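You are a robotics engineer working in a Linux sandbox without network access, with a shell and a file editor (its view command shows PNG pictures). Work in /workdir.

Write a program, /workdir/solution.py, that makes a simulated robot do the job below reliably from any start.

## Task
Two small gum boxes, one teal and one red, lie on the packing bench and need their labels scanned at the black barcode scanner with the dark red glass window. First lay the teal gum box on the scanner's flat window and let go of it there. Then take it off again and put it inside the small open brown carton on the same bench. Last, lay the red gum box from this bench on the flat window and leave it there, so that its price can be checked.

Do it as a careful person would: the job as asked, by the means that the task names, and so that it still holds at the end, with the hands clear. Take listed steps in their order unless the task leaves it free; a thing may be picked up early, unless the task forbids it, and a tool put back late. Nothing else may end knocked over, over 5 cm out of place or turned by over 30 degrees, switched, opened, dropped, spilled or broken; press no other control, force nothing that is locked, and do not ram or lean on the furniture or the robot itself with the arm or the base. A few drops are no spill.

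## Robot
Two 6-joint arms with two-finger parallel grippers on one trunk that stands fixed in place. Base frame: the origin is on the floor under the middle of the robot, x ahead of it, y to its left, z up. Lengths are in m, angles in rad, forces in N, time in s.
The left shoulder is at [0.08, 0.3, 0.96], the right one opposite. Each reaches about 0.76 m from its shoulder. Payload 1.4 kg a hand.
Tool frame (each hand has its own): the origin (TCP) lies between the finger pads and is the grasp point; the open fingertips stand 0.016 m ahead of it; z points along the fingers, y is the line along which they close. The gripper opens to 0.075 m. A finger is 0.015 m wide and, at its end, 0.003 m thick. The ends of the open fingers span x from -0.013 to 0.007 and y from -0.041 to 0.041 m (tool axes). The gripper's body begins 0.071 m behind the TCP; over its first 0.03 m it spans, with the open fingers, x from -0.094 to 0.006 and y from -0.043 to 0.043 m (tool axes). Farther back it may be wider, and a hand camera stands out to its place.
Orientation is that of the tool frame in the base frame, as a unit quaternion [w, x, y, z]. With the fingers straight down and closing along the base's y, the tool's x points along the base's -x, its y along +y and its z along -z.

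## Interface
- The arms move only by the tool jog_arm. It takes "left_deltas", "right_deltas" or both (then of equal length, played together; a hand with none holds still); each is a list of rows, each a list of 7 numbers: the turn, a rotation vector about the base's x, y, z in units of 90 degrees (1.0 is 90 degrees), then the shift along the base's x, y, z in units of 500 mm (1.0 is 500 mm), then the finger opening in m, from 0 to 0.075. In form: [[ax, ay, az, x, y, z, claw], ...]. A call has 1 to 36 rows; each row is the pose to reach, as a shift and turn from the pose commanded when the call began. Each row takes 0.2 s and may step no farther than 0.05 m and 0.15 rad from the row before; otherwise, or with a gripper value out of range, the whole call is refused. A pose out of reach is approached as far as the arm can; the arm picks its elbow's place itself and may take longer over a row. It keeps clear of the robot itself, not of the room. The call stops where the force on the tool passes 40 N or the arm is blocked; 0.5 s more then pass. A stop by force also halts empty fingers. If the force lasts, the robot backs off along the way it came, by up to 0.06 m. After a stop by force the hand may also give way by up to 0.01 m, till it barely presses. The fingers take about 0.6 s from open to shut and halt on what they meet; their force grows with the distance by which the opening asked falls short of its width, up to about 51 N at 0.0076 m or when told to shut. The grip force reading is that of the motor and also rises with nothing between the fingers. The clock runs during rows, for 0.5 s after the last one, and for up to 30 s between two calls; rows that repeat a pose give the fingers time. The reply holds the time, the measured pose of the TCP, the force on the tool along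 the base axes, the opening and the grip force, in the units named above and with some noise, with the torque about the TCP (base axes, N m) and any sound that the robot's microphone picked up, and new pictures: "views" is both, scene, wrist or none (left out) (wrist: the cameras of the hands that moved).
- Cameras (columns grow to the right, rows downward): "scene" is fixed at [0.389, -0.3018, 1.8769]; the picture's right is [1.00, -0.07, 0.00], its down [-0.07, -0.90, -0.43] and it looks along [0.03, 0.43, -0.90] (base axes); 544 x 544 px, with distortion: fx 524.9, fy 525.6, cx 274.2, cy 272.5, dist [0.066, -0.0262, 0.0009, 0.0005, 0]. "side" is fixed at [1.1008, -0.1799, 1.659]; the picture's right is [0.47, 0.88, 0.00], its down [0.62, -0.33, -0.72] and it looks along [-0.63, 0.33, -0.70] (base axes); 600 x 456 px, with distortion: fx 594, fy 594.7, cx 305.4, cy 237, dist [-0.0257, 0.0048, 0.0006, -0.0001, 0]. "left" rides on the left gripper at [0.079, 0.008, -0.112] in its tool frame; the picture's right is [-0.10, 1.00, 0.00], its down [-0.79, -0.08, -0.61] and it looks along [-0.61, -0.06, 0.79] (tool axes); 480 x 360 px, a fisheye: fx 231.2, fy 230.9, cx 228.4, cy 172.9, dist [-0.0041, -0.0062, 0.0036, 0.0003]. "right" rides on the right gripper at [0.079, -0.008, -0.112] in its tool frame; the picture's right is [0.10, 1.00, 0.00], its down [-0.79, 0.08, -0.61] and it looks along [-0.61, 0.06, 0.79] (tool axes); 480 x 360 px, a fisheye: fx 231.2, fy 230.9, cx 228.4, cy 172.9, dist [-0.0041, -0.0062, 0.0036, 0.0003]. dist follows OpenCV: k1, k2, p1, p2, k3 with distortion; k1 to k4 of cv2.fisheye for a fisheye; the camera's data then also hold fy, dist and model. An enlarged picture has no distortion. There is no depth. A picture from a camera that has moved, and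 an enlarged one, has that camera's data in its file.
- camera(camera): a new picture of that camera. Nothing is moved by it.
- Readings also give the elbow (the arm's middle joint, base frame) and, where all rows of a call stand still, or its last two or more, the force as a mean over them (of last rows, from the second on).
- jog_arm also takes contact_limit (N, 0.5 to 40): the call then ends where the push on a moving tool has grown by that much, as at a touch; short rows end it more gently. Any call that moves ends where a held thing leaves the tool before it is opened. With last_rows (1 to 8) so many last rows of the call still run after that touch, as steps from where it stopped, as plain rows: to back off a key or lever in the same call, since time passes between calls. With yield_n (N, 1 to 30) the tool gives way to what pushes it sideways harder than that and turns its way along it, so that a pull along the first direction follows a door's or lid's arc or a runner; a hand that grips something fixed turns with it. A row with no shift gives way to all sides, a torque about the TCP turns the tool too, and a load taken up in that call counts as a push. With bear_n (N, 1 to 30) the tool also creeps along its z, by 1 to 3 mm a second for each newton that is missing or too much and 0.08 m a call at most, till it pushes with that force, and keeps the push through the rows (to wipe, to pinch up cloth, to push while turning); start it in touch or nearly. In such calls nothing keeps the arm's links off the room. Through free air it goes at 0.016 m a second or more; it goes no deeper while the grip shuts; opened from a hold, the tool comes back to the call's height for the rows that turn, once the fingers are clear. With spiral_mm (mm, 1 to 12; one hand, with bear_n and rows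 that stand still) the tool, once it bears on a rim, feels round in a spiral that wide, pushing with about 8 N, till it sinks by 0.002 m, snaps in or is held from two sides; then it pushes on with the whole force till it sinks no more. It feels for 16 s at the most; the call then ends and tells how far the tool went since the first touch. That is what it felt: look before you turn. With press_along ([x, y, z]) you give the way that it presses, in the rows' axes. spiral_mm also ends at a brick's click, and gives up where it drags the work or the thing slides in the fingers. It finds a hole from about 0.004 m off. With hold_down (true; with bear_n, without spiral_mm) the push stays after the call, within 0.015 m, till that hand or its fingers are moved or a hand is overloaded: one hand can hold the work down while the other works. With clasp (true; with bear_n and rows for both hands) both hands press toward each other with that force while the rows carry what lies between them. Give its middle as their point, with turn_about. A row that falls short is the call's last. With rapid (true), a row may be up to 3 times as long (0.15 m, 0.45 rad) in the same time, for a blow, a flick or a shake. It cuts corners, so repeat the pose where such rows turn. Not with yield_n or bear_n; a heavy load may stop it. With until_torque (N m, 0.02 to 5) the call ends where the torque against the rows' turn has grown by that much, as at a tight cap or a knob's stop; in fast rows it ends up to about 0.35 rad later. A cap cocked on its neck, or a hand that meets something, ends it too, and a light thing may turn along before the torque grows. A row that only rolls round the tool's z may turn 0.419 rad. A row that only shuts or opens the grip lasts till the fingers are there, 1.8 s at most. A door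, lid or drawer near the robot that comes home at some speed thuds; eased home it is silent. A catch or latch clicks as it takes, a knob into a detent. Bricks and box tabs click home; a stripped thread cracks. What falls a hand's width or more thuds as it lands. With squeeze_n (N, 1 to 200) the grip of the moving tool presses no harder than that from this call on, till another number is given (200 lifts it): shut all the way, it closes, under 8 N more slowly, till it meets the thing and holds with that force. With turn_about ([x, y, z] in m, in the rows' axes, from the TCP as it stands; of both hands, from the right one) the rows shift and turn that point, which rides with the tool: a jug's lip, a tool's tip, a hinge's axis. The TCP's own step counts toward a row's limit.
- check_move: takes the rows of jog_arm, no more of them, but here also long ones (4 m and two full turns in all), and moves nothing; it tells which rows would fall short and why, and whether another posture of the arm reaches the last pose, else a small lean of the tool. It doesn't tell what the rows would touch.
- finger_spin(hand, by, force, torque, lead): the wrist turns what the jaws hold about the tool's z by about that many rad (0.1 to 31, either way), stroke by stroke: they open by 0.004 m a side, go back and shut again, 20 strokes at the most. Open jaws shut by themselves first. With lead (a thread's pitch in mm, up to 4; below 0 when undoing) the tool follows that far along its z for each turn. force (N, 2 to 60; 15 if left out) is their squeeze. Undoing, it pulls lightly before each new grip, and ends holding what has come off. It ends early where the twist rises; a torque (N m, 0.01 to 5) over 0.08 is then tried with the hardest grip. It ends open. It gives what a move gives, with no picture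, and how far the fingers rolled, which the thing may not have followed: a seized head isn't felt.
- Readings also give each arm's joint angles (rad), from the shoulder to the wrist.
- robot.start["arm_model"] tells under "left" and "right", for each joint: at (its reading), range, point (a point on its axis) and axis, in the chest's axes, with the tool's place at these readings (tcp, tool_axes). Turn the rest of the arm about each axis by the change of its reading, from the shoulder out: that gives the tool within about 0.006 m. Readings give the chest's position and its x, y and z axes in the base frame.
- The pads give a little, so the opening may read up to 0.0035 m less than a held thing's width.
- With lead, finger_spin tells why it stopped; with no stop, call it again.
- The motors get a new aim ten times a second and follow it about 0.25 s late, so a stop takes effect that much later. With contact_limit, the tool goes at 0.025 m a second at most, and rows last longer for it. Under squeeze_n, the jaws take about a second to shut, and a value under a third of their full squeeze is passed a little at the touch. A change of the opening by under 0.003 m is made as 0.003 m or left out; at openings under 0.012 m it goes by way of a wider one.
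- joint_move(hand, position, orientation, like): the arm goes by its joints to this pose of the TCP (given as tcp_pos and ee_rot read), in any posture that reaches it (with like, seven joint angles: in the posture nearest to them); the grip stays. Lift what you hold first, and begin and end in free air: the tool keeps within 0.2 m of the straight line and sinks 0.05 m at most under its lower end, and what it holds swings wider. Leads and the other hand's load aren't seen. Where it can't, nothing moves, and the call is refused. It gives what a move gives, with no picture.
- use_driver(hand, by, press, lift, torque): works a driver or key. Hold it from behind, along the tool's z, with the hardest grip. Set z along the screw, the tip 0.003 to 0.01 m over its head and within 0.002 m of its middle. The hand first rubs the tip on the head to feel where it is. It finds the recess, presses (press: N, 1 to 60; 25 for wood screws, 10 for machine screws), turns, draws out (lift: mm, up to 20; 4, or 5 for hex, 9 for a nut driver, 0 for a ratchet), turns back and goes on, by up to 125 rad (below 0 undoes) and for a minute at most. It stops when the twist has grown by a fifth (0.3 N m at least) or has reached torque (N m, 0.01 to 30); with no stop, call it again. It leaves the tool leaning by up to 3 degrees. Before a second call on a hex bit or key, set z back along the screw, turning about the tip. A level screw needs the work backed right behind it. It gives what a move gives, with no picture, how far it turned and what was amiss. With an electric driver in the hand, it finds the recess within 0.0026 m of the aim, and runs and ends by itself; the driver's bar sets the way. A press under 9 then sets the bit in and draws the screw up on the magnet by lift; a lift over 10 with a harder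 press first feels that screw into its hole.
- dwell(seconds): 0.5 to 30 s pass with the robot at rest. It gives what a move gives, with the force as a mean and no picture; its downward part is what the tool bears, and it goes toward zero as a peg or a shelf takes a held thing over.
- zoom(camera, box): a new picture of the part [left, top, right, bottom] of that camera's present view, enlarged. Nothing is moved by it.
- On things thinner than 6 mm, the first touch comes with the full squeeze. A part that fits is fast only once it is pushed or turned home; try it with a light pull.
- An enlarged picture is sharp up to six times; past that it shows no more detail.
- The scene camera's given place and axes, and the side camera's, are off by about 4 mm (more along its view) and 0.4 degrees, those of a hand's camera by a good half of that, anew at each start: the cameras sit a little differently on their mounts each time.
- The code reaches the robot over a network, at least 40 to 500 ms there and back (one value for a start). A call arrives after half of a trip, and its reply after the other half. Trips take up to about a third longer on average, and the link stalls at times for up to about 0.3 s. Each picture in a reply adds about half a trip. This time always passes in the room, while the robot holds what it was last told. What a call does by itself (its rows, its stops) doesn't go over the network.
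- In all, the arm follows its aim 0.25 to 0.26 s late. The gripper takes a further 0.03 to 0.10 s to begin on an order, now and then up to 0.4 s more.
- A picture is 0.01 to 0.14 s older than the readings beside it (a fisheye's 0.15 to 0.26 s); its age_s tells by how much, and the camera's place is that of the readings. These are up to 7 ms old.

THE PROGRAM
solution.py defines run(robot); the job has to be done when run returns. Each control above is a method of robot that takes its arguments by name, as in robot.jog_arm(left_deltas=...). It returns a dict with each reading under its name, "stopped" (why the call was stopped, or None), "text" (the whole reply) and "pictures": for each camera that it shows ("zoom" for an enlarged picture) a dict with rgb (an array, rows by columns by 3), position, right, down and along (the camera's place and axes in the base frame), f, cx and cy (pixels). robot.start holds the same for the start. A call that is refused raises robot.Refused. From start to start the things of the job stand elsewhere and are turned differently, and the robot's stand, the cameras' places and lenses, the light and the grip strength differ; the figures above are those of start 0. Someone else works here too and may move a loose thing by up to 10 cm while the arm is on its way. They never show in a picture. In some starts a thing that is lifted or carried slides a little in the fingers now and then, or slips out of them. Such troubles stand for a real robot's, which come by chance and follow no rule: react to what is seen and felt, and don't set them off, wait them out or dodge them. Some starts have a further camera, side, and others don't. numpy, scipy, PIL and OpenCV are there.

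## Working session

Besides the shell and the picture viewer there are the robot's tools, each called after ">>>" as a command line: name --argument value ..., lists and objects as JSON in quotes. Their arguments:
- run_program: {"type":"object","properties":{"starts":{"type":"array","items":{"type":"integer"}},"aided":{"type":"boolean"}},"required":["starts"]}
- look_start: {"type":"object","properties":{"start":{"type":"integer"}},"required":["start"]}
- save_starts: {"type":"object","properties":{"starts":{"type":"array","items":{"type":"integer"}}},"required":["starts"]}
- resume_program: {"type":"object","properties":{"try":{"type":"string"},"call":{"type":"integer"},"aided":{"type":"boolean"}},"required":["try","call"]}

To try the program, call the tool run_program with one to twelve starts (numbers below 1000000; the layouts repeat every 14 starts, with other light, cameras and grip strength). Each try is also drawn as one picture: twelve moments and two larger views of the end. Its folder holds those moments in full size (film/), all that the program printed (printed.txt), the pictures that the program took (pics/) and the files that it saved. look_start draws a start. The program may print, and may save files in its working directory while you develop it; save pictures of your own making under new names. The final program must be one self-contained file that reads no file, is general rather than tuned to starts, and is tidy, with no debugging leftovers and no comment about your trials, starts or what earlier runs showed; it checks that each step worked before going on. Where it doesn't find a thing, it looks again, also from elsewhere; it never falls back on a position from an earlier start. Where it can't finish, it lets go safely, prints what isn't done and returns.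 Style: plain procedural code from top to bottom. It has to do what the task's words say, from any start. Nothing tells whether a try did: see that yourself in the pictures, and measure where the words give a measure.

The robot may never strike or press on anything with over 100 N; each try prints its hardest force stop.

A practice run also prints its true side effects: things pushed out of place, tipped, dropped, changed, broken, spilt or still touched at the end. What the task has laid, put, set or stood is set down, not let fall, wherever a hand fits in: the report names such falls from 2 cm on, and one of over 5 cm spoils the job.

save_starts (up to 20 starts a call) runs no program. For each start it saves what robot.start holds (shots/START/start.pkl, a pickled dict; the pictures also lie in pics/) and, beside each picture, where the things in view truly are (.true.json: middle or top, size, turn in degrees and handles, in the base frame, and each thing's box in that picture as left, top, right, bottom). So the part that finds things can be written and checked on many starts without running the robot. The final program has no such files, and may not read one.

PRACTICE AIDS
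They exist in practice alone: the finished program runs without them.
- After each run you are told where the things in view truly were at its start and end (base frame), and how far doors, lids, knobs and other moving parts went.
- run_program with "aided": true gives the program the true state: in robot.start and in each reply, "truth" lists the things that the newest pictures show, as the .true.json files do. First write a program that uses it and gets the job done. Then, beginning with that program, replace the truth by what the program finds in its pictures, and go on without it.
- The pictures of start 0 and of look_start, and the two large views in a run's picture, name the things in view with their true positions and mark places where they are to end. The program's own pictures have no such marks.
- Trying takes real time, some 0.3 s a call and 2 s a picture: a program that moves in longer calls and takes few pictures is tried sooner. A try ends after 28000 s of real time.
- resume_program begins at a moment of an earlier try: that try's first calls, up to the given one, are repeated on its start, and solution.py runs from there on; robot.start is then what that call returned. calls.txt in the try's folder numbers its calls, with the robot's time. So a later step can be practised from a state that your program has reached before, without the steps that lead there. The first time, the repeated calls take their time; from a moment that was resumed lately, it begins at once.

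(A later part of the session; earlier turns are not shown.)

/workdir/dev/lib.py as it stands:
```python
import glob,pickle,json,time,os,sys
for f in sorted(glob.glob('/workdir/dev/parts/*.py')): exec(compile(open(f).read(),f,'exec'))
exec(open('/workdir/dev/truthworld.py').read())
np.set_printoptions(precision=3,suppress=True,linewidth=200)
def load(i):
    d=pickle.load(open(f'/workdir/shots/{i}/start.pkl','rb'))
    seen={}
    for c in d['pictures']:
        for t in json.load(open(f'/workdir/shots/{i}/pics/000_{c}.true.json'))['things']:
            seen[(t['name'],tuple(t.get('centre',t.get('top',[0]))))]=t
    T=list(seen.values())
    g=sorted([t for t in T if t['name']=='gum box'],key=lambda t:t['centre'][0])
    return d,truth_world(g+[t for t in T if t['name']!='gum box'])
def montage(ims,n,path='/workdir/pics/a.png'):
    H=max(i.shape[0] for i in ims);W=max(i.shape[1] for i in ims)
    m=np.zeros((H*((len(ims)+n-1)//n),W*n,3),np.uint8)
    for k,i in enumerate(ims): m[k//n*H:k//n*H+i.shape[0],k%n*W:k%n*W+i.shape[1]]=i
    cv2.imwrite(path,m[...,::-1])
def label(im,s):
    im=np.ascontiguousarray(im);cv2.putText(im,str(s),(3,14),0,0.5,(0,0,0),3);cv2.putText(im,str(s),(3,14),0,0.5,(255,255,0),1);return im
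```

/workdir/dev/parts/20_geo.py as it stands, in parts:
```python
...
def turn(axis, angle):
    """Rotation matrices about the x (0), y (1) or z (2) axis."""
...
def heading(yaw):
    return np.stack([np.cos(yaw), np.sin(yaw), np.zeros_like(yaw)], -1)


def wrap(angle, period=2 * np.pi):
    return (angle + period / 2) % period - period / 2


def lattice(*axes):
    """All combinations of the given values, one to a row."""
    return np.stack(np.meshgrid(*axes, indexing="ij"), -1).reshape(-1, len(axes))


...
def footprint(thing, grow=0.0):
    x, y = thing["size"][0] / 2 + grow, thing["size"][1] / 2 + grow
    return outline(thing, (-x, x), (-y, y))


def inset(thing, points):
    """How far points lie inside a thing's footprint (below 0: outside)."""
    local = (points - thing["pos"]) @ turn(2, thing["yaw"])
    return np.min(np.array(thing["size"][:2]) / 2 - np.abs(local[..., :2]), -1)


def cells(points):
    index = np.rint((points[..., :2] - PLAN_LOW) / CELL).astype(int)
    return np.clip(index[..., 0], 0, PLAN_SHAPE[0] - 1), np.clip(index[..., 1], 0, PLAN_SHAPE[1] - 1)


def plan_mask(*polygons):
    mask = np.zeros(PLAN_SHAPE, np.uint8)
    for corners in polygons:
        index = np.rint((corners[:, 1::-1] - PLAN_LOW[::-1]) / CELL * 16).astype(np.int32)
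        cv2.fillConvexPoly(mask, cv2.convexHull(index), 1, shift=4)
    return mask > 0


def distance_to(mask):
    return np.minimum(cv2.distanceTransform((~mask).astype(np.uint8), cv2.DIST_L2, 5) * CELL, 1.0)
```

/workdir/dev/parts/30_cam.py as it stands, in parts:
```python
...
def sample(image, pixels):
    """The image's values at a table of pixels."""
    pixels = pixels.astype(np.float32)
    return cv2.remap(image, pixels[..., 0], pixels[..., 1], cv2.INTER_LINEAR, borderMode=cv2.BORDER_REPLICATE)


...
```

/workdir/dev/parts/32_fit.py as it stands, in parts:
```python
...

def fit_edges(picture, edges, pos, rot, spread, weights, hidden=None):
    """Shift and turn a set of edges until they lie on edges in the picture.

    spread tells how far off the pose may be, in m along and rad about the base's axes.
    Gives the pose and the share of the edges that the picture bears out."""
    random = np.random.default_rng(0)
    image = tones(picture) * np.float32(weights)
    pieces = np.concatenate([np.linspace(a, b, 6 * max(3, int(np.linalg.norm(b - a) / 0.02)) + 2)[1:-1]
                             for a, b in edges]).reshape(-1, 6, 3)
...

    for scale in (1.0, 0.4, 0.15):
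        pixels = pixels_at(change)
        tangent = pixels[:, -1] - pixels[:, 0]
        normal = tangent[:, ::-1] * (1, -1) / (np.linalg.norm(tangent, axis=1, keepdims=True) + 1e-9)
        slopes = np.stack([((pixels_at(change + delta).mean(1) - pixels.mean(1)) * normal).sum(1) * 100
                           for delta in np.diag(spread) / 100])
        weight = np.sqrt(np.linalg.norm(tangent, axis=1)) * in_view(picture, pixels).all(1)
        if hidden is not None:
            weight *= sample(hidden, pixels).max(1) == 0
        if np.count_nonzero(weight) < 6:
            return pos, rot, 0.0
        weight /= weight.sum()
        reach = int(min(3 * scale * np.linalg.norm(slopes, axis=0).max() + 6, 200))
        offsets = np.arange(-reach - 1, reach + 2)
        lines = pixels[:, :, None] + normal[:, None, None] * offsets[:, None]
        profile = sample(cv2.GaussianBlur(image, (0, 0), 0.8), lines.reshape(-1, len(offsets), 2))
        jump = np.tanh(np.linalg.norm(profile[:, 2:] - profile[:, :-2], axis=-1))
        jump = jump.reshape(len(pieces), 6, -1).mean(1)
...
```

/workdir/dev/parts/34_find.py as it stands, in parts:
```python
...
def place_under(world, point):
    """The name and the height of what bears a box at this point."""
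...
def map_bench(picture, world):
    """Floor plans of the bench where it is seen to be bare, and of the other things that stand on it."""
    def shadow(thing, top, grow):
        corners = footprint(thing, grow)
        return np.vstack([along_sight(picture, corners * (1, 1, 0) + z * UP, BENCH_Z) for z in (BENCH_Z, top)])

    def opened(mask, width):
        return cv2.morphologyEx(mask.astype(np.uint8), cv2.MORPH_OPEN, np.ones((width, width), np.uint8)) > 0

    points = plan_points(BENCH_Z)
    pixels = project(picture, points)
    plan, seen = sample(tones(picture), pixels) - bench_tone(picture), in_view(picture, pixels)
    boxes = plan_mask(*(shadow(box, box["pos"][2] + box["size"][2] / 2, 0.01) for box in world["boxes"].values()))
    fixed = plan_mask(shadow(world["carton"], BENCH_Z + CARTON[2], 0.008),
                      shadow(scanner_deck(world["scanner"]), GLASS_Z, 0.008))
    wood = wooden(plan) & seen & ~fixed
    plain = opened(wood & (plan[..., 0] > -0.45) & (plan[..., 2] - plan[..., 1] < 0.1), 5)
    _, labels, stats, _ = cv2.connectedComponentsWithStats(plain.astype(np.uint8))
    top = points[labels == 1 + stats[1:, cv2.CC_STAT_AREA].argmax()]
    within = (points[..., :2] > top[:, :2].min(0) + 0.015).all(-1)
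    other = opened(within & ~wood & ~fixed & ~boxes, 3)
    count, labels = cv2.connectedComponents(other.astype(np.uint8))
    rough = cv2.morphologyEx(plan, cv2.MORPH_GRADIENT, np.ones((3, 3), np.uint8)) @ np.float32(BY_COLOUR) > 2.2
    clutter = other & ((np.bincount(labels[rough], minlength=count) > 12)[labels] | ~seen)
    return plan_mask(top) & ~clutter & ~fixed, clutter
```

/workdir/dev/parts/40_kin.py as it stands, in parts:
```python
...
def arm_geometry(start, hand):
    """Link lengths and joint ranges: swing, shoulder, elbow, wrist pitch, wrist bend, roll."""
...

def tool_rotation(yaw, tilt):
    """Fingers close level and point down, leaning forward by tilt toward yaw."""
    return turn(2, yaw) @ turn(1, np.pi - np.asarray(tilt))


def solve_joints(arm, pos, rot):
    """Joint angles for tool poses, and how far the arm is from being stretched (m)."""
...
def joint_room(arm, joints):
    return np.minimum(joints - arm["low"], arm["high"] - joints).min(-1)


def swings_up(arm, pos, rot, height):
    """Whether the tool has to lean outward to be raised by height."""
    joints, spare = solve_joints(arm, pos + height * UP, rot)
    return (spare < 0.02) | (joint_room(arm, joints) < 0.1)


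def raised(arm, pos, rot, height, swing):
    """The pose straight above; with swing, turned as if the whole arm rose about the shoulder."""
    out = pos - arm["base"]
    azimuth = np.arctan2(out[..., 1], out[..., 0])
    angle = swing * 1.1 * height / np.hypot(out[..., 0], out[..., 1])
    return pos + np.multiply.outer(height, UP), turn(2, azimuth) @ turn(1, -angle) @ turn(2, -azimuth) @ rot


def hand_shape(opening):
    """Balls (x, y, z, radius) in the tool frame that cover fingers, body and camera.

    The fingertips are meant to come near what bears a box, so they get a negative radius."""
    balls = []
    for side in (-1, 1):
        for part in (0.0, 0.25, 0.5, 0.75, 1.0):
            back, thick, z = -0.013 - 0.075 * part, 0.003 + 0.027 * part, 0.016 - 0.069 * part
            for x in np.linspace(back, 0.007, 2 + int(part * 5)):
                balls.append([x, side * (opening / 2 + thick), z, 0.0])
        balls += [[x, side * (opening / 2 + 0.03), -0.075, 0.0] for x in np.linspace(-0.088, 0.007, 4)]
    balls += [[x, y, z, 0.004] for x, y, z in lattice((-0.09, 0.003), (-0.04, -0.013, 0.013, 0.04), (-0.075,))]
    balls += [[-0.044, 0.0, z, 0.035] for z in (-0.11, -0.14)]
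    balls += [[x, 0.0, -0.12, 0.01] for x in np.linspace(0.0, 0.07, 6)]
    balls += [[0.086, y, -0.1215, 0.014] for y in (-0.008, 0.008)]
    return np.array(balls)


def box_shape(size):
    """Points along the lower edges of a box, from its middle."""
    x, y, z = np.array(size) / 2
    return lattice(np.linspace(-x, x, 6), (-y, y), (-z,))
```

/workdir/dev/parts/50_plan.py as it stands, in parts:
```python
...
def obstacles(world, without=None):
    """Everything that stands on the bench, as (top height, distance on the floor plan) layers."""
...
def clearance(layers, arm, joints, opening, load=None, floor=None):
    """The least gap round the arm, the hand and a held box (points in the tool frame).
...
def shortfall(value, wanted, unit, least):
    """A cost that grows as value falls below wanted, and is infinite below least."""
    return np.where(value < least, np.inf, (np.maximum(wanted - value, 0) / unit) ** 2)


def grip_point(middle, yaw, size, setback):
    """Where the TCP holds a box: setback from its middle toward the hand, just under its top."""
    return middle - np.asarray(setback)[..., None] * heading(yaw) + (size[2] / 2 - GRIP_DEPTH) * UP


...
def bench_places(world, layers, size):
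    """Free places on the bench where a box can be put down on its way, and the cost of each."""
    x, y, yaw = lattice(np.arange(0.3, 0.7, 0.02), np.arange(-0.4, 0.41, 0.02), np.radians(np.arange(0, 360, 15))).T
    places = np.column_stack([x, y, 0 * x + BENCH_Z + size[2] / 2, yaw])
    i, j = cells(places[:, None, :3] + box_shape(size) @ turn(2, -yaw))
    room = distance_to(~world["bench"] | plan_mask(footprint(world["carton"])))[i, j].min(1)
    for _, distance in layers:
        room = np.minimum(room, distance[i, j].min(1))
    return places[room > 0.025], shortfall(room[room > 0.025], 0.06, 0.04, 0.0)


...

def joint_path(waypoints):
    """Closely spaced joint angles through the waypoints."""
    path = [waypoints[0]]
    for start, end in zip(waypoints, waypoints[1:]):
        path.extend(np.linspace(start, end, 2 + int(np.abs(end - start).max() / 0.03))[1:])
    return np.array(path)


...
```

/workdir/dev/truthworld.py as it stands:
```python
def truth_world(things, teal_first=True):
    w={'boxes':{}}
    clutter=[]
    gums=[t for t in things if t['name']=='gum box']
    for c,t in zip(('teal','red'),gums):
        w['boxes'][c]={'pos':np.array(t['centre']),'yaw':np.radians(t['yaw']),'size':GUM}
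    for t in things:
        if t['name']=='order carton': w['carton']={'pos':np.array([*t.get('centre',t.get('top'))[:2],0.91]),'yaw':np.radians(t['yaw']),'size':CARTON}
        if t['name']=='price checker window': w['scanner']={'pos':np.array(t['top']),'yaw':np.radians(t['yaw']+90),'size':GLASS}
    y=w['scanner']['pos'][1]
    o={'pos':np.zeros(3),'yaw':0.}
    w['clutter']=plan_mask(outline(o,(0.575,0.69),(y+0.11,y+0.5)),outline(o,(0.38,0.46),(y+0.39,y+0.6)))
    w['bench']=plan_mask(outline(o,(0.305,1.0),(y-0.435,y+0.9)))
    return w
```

```bash
cd /workdir; cp -r dev/parts dev/parts_v0
cat > dev/parts/10_head.py <<'E'
"""Scan two gum boxes: the teal one goes onto the scanner and then into the carton, the red one onto the scanner.

The hands are parked and the fixed cameras find the things. One pick and place is planned, by way of the
bench where no single grip reaches both ends. The hand's camera corrects the grip, the box is lowered by
feel, and the bench is surveyed again to see what has come of it.
"""
import cv2
import numpy as np
from scipy.spatial.transform import Rotation

# The job, and how often each step may take up its box.
STEPS = (("teal", "scanner"), ("teal", "carton"), ("red", "scanner"))
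ATTEMPTS = 10

# The things of the job (m).
BENCH_Z = 0.86
GUM = (0.085, 0.04, 0.03)
LYING = (GUM, (GUM[0], GUM[2], GUM[1]))
STANDING = ((GUM[1], GUM[2], GUM[0]),)
CARTON = (0.18, 0.17, 0.10)
CARTON_WALL = 0.003
GLASS = (0.14, 0.15)
GLASS_Z = 0.90

# Where things are searched, and the floor plan on which obstacles are kept (m).
SEARCH_X = (0.27, 0.92)
SEARCH_Y = 0.5
CELL = 0.004
PLAN_LOW = np.array([-0.2, -0.8])
PLAN_SHAPE = (325, 400)

# How much brightness, redness and blueness count toward an edge.
BY_COLOUR = (2.5, 6.0, 6.0)
BY_SHADE = (6.0, 4.0, 4.0)
REDNESS = {"teal": -1, "red": 1}

# Poses of the left hand, mirrored for the right: x, y, z, yaw and tilt.
PARKED = (0.26, 0.46, 1.04, 0.6, 0.1)
LOOKOUTS = ((0.37, 0.12, 1.06, -0.4, 0.0), (0.48, 0.12, 1.08, -0.3, 0.3), (0.56, 0.2, 1.1, -0.1, 0.6))

# How a box is held: the fingers close across its width, tilt along its length and may sit back from its middle.
TILTS = np.radians([-8, 0, 8, 16, 24, 32, 40, 44, 48, 52, 55, 58, 61, 64])
SETBACKS = np.array([0.0, 0.012, 0.024])
SKEWS = np.radians([0, -8, 8, -16, 16])
LEANS = np.radians([0, -8, 8, -15, 15])
GRIP_DEPTH = 0.009
WIDE_OPEN = 0.075
PLAY = 0.016
SQUEEZE = 12.0
HOVER = 0.06
DETOUR_COST = 2.5

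HANDS = ("left", "right")
UP = np.array([0.0, 0.0, 1.0])
E
python3 - <<'E'
s=open('dev/parts/40_kin.py').read()
s=s.replace('''def tool_rotation(yaw, tilt):
    """Fingers close level and point down, leaning forward by tilt toward yaw."""
    return turn(2, yaw) @ turn(1, np.pi - np.asarray(tilt))
''','''def tool_rotation(yaw, tilt, lean=0.0):
    """Fingers that point down, tilted forward toward yaw and leaning sideways."""
    return turn(2, yaw) @ turn(0, lean) @ turn(1, np.pi - np.asarray(tilt))


def mirrored(arm, pose):
    x, y, z, yaw, tilt = pose
    return np.array([x, y * arm["side"], z]), tool_rotation(yaw * arm["side"], tilt)
''')
s=s.replace('''    """Balls (x, y, z, radius) in the tool frame that cover fingers, body and camera.

    The fingertips are meant to come near what bears a box, so they get a negative radius."""''','''    """Balls (x, y, z, radius) in the tool frame that cover fingers, body and camera."""''')
open('dev/parts/40_kin.py','w').write(s)
s=open('dev/parts/32_fit.py').read()
s=s.replace(", weights, hidden=None):",", weights):").replace('''        if hidden is not None:
            weight *= sample(hidden, pixels).max(1) == 0
''','')
open('dev/parts/32_fit.py','w').write(s)
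s=open('dev/parts/34_find.py').read()
s=s.replace('''    return plan_mask(top) & ~clutter & ~fixed, clutter''','''    clutter = ~opened(~clutter, 7)
    return plan_mask(top) & ~clutter & ~fixed, clutter''')
open('dev/parts/34_find.py','w').write(s)
s=open('dev/parts/50_plan.py').read()
a=s.index("def grip_point(");b=s.index("def joint_path(")
s=s[:a]+'''def grip_pose(place, size, tilt, setback):
    """The tool's pose on a box at a place (x, y, z, yaw, lean): just under its top, set back toward the hand."""
    middle, yaw, lean = place[..., :3], place[..., 3], place[..., 4]
    height = size[2] / 2 - GRIP_DEPTH + 0.02 * np.abs(lean)
    pos = middle - np.asarray(setback)[..., None] * heading(yaw) + np.multiply.outer(height, UP)
    return pos, tool_rotation(yaw, tilt, lean)


def held_shape(size, tilt, setback):
    """The lower edges of a held box in the tool frame."""
    pos, rot = grip_pose(np.zeros(5), size, tilt, setback)
    return (box_shape(size) - pos[..., None, :]) @ rot


def rise_for(name):
    """How far above a place the hand begins to come straight down."""
    return CARTON[2] + 0.025 if name == "carton" else HOVER


def opening_for(name, size):
    return size[1] + PLAY if name == "carton" else WIDE_OPEN


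def grip_costs(layers, arm, name, places, size):
    """The cost of coming down on a box at each place, for each tilt and setback."""
    index, tilt, setback = lattice(np.arange(len(places)), TILTS, SETBACKS).T
    pos, rot = grip_pose(places[index.astype(int)], size, tilt, setback)
    joints, spare = solve_joints(arm, pos, rot)
    cost = (shortfall(spare, 0.025, 0.015, 0.008) + shortfall(joint_room(arm, joints), 0.35, 0.2, 0.12)
            + 0.2 * joints[:, 4] ** 2 + 0.1 * joints[:, 5] ** 2)
    rise, gap = rise_for(name), np.ones(len(cost))
    swing = swings_up(arm, pos, rot, rise)
    for height in np.linspace(0, rise, 1 + round(rise / 0.025)):
        k = np.flatnonzero(np.isfinite(cost) & (gap > 0))
        if len(k):
            joints, _ = solve_joints(arm, *raised(arm, pos[k], rot[k], height, swing[k]))
            load, floor = held_shape(size, tilt[k], setback[k]), places[0, 2] - size[2] / 2
            gap[k] = np.minimum(gap[k], clearance(layers, arm, joints, opening_for(name, size), load, floor))
    return (cost + shortfall(gap, 0.025, 0.008, 0.004)).reshape(len(places), len(TILTS), len(SETBACKS))


def pick_places(box):
    """The ways to take a box: from either end, if need be a little askew or leaning, and the cost of each."""
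    end, skew, lean = lattice((0, np.pi), SKEWS, LEANS).T
    places = np.column_stack([np.tile(box["pos"], (len(end), 1)), box["yaw"] + end + skew, lean])
    return places, (skew / 0.15) ** 2 + (lean / 0.1) ** 2


def goal_places(world, goal, size):
    """The places that count as on the scanner's glass or in the carton, and the cost of each."""
    thing = world[goal]
    if goal == "scanner":
        step, yaws, floor = 0.005, np.radians(np.arange(-40, 41, 5)), GLASS_Z
    else:
        step, yaws, floor = 0.01, thing["yaw"] + np.radians(np.arange(0, 360, 10)), BENCH_Z + CARTON_WALL
    x, y, yaw = lattice(np.arange(-0.06, 0.061, step), np.arange(-0.06, 0.061, step), yaws).T
    middle = thing["pos"] + np.stack([x, y, 0 * x], -1) @ turn(2, thing["yaw"]).T
    places = np.column_stack([middle[:, :2], 0 * x + floor + size[2] / 2, yaw, 0 * x])
    room = inset(thing, middle[:, None] + box_shape(size) @ turn(2, -yaw)).min(1)
    return places[room > 0], shortfall(room[room > 0], 0.022, 0.007, 0.0)


def bench_places(world, layers, size):
    """Free places on the bench where a box can be put down on its way, and the cost of each."""
    x, y, yaw = lattice(np.arange(0.3, 0.7, 0.02), np.arange(-0.4, 0.41, 0.02), np.radians(np.arange(0, 360, 15))).T
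    places = np.column_stack([x, y, 0 * x + BENCH_Z + size[2] / 2, yaw, 0 * x])
    i, j = cells(places[:, None, :3] + box_shape(size) @ turn(2, -yaw))
    room = distance_to(~world["bench"] | plan_mask(footprint(world["carton"])))[i, j].min(1)
    for _, distance in layers:
        room = np.minimum(room, distance[i, j].min(1))
    return places[room > 0.025], shortfall(room[room > 0.025], 0.06, 0.04, 0.0)


def carry_costs():
    """The cost of each tilt at the pick, tilt at the put and setback; unequal tilts set the box down on an edge."""
    change = np.abs(TILTS[:, None] - TILTS)
    return shortfall(-change, 0.0, np.radians(9), -np.radians(16))[:, :, None] + (SETBACKS / 0.04) ** 2


def cheapest(hand, picks, pick_cost, target, puts, put_cost):
    """One hand's best pair of pick and put, as a plan."""
    total = pick_cost.min(0)[:, None] + carry_costs() + put_cost.min(0, initial=np.inf)
    if np.isinf(total.min()):
        return {"cost": np.inf}
    before, after, setback = np.unravel_index(total.argmin(), total.shape)
    return {"cost": total.min(), "hand": hand, "target": target, "setback": SETBACKS[setback],
            "pick": picks[pick_cost[:, before, setback].argmin()], "pick_tilt": TILTS[before],
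            "put": puts[put_cost[:, after, setback].argmin()], "put_tilt": TILTS[after]}


def plan_transfer(world, arms, colour, goal):
    """The next pick and place that brings a box to its goal: straight there, or by way of the bench."""
    box = world["boxes"][colour]
    size, layers, source = box["size"], obstacles(world, without=colour), place_under(world, box["pos"])[0]

    def costs(name, places, extra):
        return {hand: grip_costs(layers, arm, name, places, size) + extra[:, None, None] for hand, arm in arms.items()}

    picks, extra = pick_places(box)
    pick_cost = costs(source, picks, extra)
    goals, extra = goal_places(world, goal, size)
    goal_cost = costs(goal, goals, extra)
    plans = [cheapest(hand, picks, pick_cost[hand], goal, goals, goal_cost[hand]) for hand in arms]

    if min(plan["cost"] for plan in plans) > DETOUR_COST + 1:
        spots, extra = bench_places(world, layers, size)
        spot_cost = costs("bench", spots, 0 * extra)
        onward = np.min([(spot_cost[hand] + (carry_costs() + goal_cost[hand].min(0)).min(1)).min((1, 2))
                         for hand in arms], 0)
        onward = np.repeat(onward.reshape(-1, 2).min(1), 2)
        way = sum(np.linalg.norm(spots[:, :2] - thing["pos"][:2], axis=1) for thing in (box, world[goal]))
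        detour = (DETOUR_COST + extra + 1.5 * way + onward)[:, None, None]
        plans += [cheapest(hand, picks, pick_cost[hand], "bench", spots, spot_cost[hand] + detour) for hand in arms]
    best = min(plans, key=lambda plan: plan["cost"])
    return {**best, "colour": colour, "source": source, "size": size} if np.isfinite(best["cost"]) else None


'''+s[b:]
s=s.replace('''    """Free places on the bench where a box can be put down on its way, and the cost of each."""
    x, y, yaw = lattice(np.arange(0.3, 0.7, 0.02), np.arange(-0.4, 0.41, 0.02), np.radians(np.arange(0, 360, 15))).T
''','''    """Free places on the bench for a box on its way, each from both ends in turn, and the cost of each."""
    x, y, yaw = lattice(np.arange(0.3, 0.7, 0.02), np.arange(-0.4, 0.41, 0.02), np.radians(np.arange(0, 180, 15))).T
''').replace('''    return places[room > 0.025], shortfall(room[room > 0.025], 0.06, 0.04, 0.0)
''','''    places, room = np.repeat(places[room > 0.025], 2, 0), np.repeat(room[room > 0.025], 2)
    places[1::2, 3] += np.pi
    return places, shortfall(room, 0.06, 0.04, 0.0)
''')
open('dev/parts/50_plan.py','w').write(s)
E
cat > dev/t2.py <<'E'
exec(open('/workdir/dev/lib.py').read())
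for i in range(int(sys.argv[1]),int(sys.argv[2])):
    d,w=load(i)
    arms={h:arm_geometry(d,h) for h in HANDS}
    print(i)
    for c,g in STEPS:
        for k in range(4):
            t=time.time();p=plan_transfer(w,arms,c,g)
            if p is None: print('  none');break
            D=np.degrees
            print(f"  {c:4s} {p['hand']:5s} {p['target']:7s} cost {p['cost']:.1f} s {p['setback']} pick {D(wrap(p['pick'][3])):.0f}/{D(p['pick_tilt']):.0f} skew {D(wrap(p['pick'][3]-w['boxes'][c]['yaw'],np.pi)):.0f} lean {D(p['pick'][4]):.0f} put {p['put'][:3]} {D(wrap(p['put'][3])):.0f}/{D(p['put_tilt']):.0f}  {time.time()-t:.1f}s")
            w['boxes'][c].update(pos=p['put'][:3],yaw=p['put'][3])
            if p['target']==g:break
for h in HANDS:
    for pose in (PARKED,*LOOKOUTS):
        q,s=solve_joints(arms[h],*mirrored(arms[h],pose));print(h,pose,q,s,joint_room(arms[h],q))
E
(python3 dev/t2.py 0 7 > /tmp/a.txt &  python3 dev/t2.py 7 14 > /tmp/b.txt; wait); cat /tmp/a.txt /tmp/b.txt
```

```text
0
  teal left  scanner cost 1.8 s 0.024 pick -61/48 skew 0 lean 0 put [0.766 0.305 0.915] 0/58  0.6s
  teal left  bench   cost 6.6 s 0.024 pick 0/58 skew 0 lean 0 put [0.4   0.14  0.875] 45/48  3.5s
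  teal right carton  cost 1.0 s 0.012 pick 45/24 skew 0 lean 0 put [ 0.515 -0.033  0.878] -16/24  1.4s
  red  left  scanner cost 1.9 s 0.024 pick -53/48 skew 0 lean 0 put [0.766 0.305 0.915] 0/58  0.5s
1
  teal left  scanner cost 2.1 s 0.024 pick -88/48 skew 0 lean 0 put [0.766 0.305 0.915] 0/58  0.5s
  teal left  bench   cost 6.3 s 0.024 pick 0/58 skew 0 lean 0 put [0.58  0.22  0.875] 0/48  4.7s
  teal left  carton  cost 1.2 s 0.012 pick 0/24 skew 0 lean 0 put [ 0.465 -0.052  0.878] -90/24  2.0s
  red  left  scanner cost 3.1 s 0.024 pick 4/48 skew -8 lean 0 put [0.766 0.305 0.915] 0/58  0.6s
2
  teal left  scanner cost 3.5 s 0.024 pick 56/48 skew 0 lean 0 put [0.765 0.21  0.915] 0/58  4.1s
  teal left  bench   cost 6.2 s 0.024 pick 0/58 skew 0 lean 0 put [0.44  0.04  0.875] 0/48  4.7s
  teal right carton  cost 0.4 s 0.012 pick 0/16 skew 0 lean 0 put [ 0.547 -0.137  0.878] 13/16  1.0s
  red  left  scanner cost 4.2 s 0.012 pick -80/52 skew 0 lean 0 put [0.765 0.21  0.915] -5/61  5.8s
3
  teal left  scanner cost 2.6 s 0.024 pick -115/48 skew 0 lean 0 put [0.766 0.305 0.915] 0/58  0.5s
  teal left  bench   cost 5.8 s 0.024 pick 0/58 skew 0 lean 0 put [0.4   0.08  0.875] 0/48  3.3s
  teal right carton  cost 0.5 s 0.012 pick 0/16 skew 0 lean 0 put [ 0.532 -0.075  0.878] 23/16  1.0s
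  red  left  scanner cost 2.0 s 0.024 pick -62/48 skew 0 lean 0 put [0.766 0.305 0.915] 0/58  0.5s
4
  teal left  scanner cost 7.2 s 0.024 pick -126/48 skew 8 lean 0 put [0.766 0.1   0.915] -10/64  5.1s
  teal left  bench   cost 8.4 s 0.024 pick -10/64 skew 0 lean 0 put [ 0.42  -0.02   0.875] -15/48  6.9s
  teal right carton  cost 0.2 s 0.012 pick -15/8 skew 0 lean 0 put [ 0.434 -0.268  0.878] 6/8  1.6s
  red  left  scanner cost 7.2 s 0.024 pick -95/52 skew 8 lean 0 put [0.766 0.1   0.915] -10/64  5.7s
5
  teal left  scanner cost 3.1 s 0.024 pick -108/48 skew 0 lean 0 put [0.765 0.21  0.915] 0/58  0.4s
  teal left  bench   cost 6.2 s 0.024 pick 0/58 skew 0 lean 0 put [0.4   0.02  0.875] 15/48  5.3s
  teal right carton  cost 0.2 s 0.012 pick 15/8 skew 0 lean 0 put [ 0.41  -0.172  0.878] 18/8  2.0s
  red  left  scanner cost 2.4 s 0.024 pick -37/48 skew 0 lean 0 put [0.765 0.21  0.915] 0/58  0.4s
6
  teal left  scanner cost 2.0 s 0.024 pick -74/48 skew 0 lean 0 put [0.766 0.305 0.915] 0/58  0.5s
  teal left  bench   cost 6.1 s 0.024 pick 0/58 skew 0 lean 0 put [0.36  0.1   0.875] -90/48  2.8s
  teal right carton  cost 0.3 s 0.012 pick 90/16 skew 0 lean 0 put [ 0.506 -0.053  0.878] 51/16  1.2s
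  red  left  scanner cost 2.1 s 0.024 pick 70/48 skew 0 lean 0 put [0.766 0.305 0.915] 0/58  0.5s
left (0.26, 0.46, 1.04, 0.6, 0.1) [0.667 0.04  1.292 1.709 0.007 0.067] 0.1040114444525958 0.06069107130182694
left (0.37, 0.12, 1.06, -0.4, 0.0) [-0.513  0.712  0.269  2.161 -0.    -0.113] 0.004655882702268133 -0.3905267167894251
left (0.48, 0.12, 1.08, -0.3, 0.3) [-0.407  0.845  0.     1.999 -0.032 -0.102] -0.029560802680839604 -0.2286023478692889
left (0.56, 0.2, 1.1, -0.1, 0.6) [-0.21   0.822  0.     1.722 -0.062 -0.091] -0.01733578517331169 0.04786364204786375
right (0.26, 0.46, 1.04, 0.6, 0.1) [-0.668  0.04   1.292  1.709 -0.007 -0.068] 0.10401528665416981 0.06088036243255779
right (0.37, 0.12, 1.06, -0.4, 0.0) [0.512 0.71  0.274 2.158 0.    0.112] 0.0048179311425087246 -0.3883194313657987
right (0.48, 0.12, 1.08, -0.3, 0.3) [0.406 0.845 0.    1.999 0.031 0.102] -0.02941036539760633 -0.2286778850670066
right (0.56, 0.2, 1.1, -0.1, 0.6) [0.21  0.822 0.    1.722 0.062 0.091] -0.01721786350946153 0.04788428572449632
7
  teal left  scanner cost 2.4 s 0.024 pick -3/48 skew 0 lean 0 put [0.765 0.21  0.915] 0/58  0.5s
  teal left  bench   cost 6.4 s 0.024 pick 0/58 skew 0 lean 0 put [0.42  0.06  0.875] 0/48  5.2s
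  teal right carton  cost 0.6 s 0.012 pick 0/16 skew 0 lean 0 put [ 0.541 -0.137  0.878] -12/16  1.1s
  red  left  scanner cost 2.4 s 0.024 pick -35/48 skew 0 lean 0 put [0.765 0.21  0.915] 0/58  0.4s
8
  teal left  scanner cost 2.4 s 0.012 pick -18/48 skew 0 lean 0 put [0.765 0.31  0.915] 0/61  0.6s
  teal left  bench   cost 6.3 s 0.024 pick 0/58 skew 0 lean 0 put [0.58  0.12  0.875] -15/48  3.5s
  teal left  carton  cost 1.3 s 0.024 pick -15/24 skew 0 lean 0 put [ 0.477 -0.064  0.878] -21/24  1.9s
  red  left  scanner cost 2.1 s 0.024 pick -75/48 skew 0 lean 0 put [0.766 0.305 0.915] 0/58  0.7s
9
  teal left  scanner cost 4.4 s 0.0 pick -23/48 skew 0 lean 0 put [0.765 0.21  0.915] -5/64  4.4s
  teal left  bench   cost 6.7 s 0.024 pick -5/58 skew 0 lean 0 put [0.36  0.06  0.875] -90/48  5.5s
  teal right carton  cost 0.1 s 0.0 pick 90/8 skew 0 lean 0 put [ 0.368 -0.156  0.878] -2/8  2.5s
  red  left  scanner cost 2.4 s 0.024 pick -11/48 skew 0 lean 0 put [0.765 0.21  0.915] 0/58  0.5s
10
  teal left  scanner cost 2.5 s 0.024 pick -68/48 skew 0 lean 0 put [0.765 0.21  0.915] 0/58  0.4s
  teal left  bench   cost 6.4 s 0.024 pick 0/58 skew 0 lean 0 put [0.4   0.08  0.875] 0/48  4.5s
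  teal right carton  cost 0.4 s 0.012 pick 0/16 skew 0 lean 0 put [ 0.495 -0.125  0.878] -16/16  1.5s
  red  left  scanner cost 2.4 s 0.024 pick 6/48 skew 0 lean 0 put [0.765 0.21  0.915] 0/58  0.4s
11
  teal left  scanner cost 2.4 s 0.024 pick -57/48 skew 0 lean 0 put [0.765 0.21  0.915] 0/58  0.4s
  teal left  bench   cost 6.3 s 0.024 pick 0/58 skew 0 lean 0 put [0.4   0.04  0.875] 0/48  5.4s
  teal right carton  cost 0.4 s 0.012 pick 0/8 skew 0 lean 0 put [ 0.451 -0.174  0.878] 70/8  1.7s
  red  left  scanner cost 5.8 s 0.024 pick -106/48 skew 8 lean 8 put [0.765 0.21  0.915] 0/58  5.3s
12
  teal left  scanner cost 5.1 s 0.0 pick -35/52 skew -8 lean 0 put [0.765 0.26  0.915] 0/64  2.4s
  teal left  bench   cost 6.5 s 0.024 pick 0/58 skew 0 lean 0 put [0.4   0.08  0.875] 15/48  3.4s
  teal right carton  cost 0.6 s 0.024 pick 15/16 skew 0 lean 0 put [ 0.51  -0.093  0.878] 0/16  1.3s
  red  left  scanner cost 2.0 s 0.024 pick 15/48 skew 0 lean 0 put [0.766 0.255 0.915] 0/58  0.5s
13
  teal left  bench   cost 5.6 s 0.0 pick -7/24 skew 0 lean 0 put [0.54  0.06  0.875] -15/24  2.9s
  teal left  scanner cost 2.4 s 0.024 pick -15/48 skew 0 lean 0 put [0.765 0.21  0.915] 0/58  0.4s
  teal left  bench   cost 6.4 s 0.024 pick 0/58 skew 0 lean 0 put [0.4   0.04  0.875] 0/48  4.1s
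  teal right carton  cost 0.5 s 0.012 pick 0/16 skew 0 lean 0 put [ 0.43  -0.149  0.878] 18/16  1.7s
  red  left  scanner cost 2.7 s 0.024 pick 44/48 skew 0 lean 0 put [0.765 0.21  0.915] 0/58  0.4s
left (0.26, 0.46, 1.04, 0.6, 0.1) [0.667 0.041 1.291 1.71  0.007 0.067] 0.1038069527491276 0.05974093715205031
left (0.37, 0.12, 1.06, -0.4, 0.0) [-0.512  0.715  0.263  2.164 -0.    -0.112] 0.00446836612454149 -0.3936320559751647
left (0.48, 0.12, 1.08, -0.3, 0.3) [-0.407  0.844  0.     1.999 -0.031 -0.102] -0.02974640686292207 -0.228822776672579
left (0.56, 0.2, 1.1, -0.1, 0.6) [-0.21   0.822  0.     1.722 -0.062 -0.091] -0.01752982011890536 0.04770797130187754
right (0.26, 0.46, 1.04, 0.6, 0.1) [-0.667  0.041  1.29   1.711 -0.007 -0.067] 0.10358551854056275 0.05921010418235273
right (0.37, 0.12, 1.06, -0.4, 0.0) [0.512 0.715 0.261 2.165 0.    0.112] 0.004392636116565596 -0.3950099938847944
right (0.48, 0.12, 1.08, -0.3, 0.3) [0.406 0.844 0.    1.999 0.031 0.102] -0.029812551310426816 -0.22904642236909045
right (0.56, 0.2, 1.1, -0.1, 0.6) [0.21  0.822 0.    1.722 0.062 0.091] -0.017602326381163436 0.04753250827837352
```

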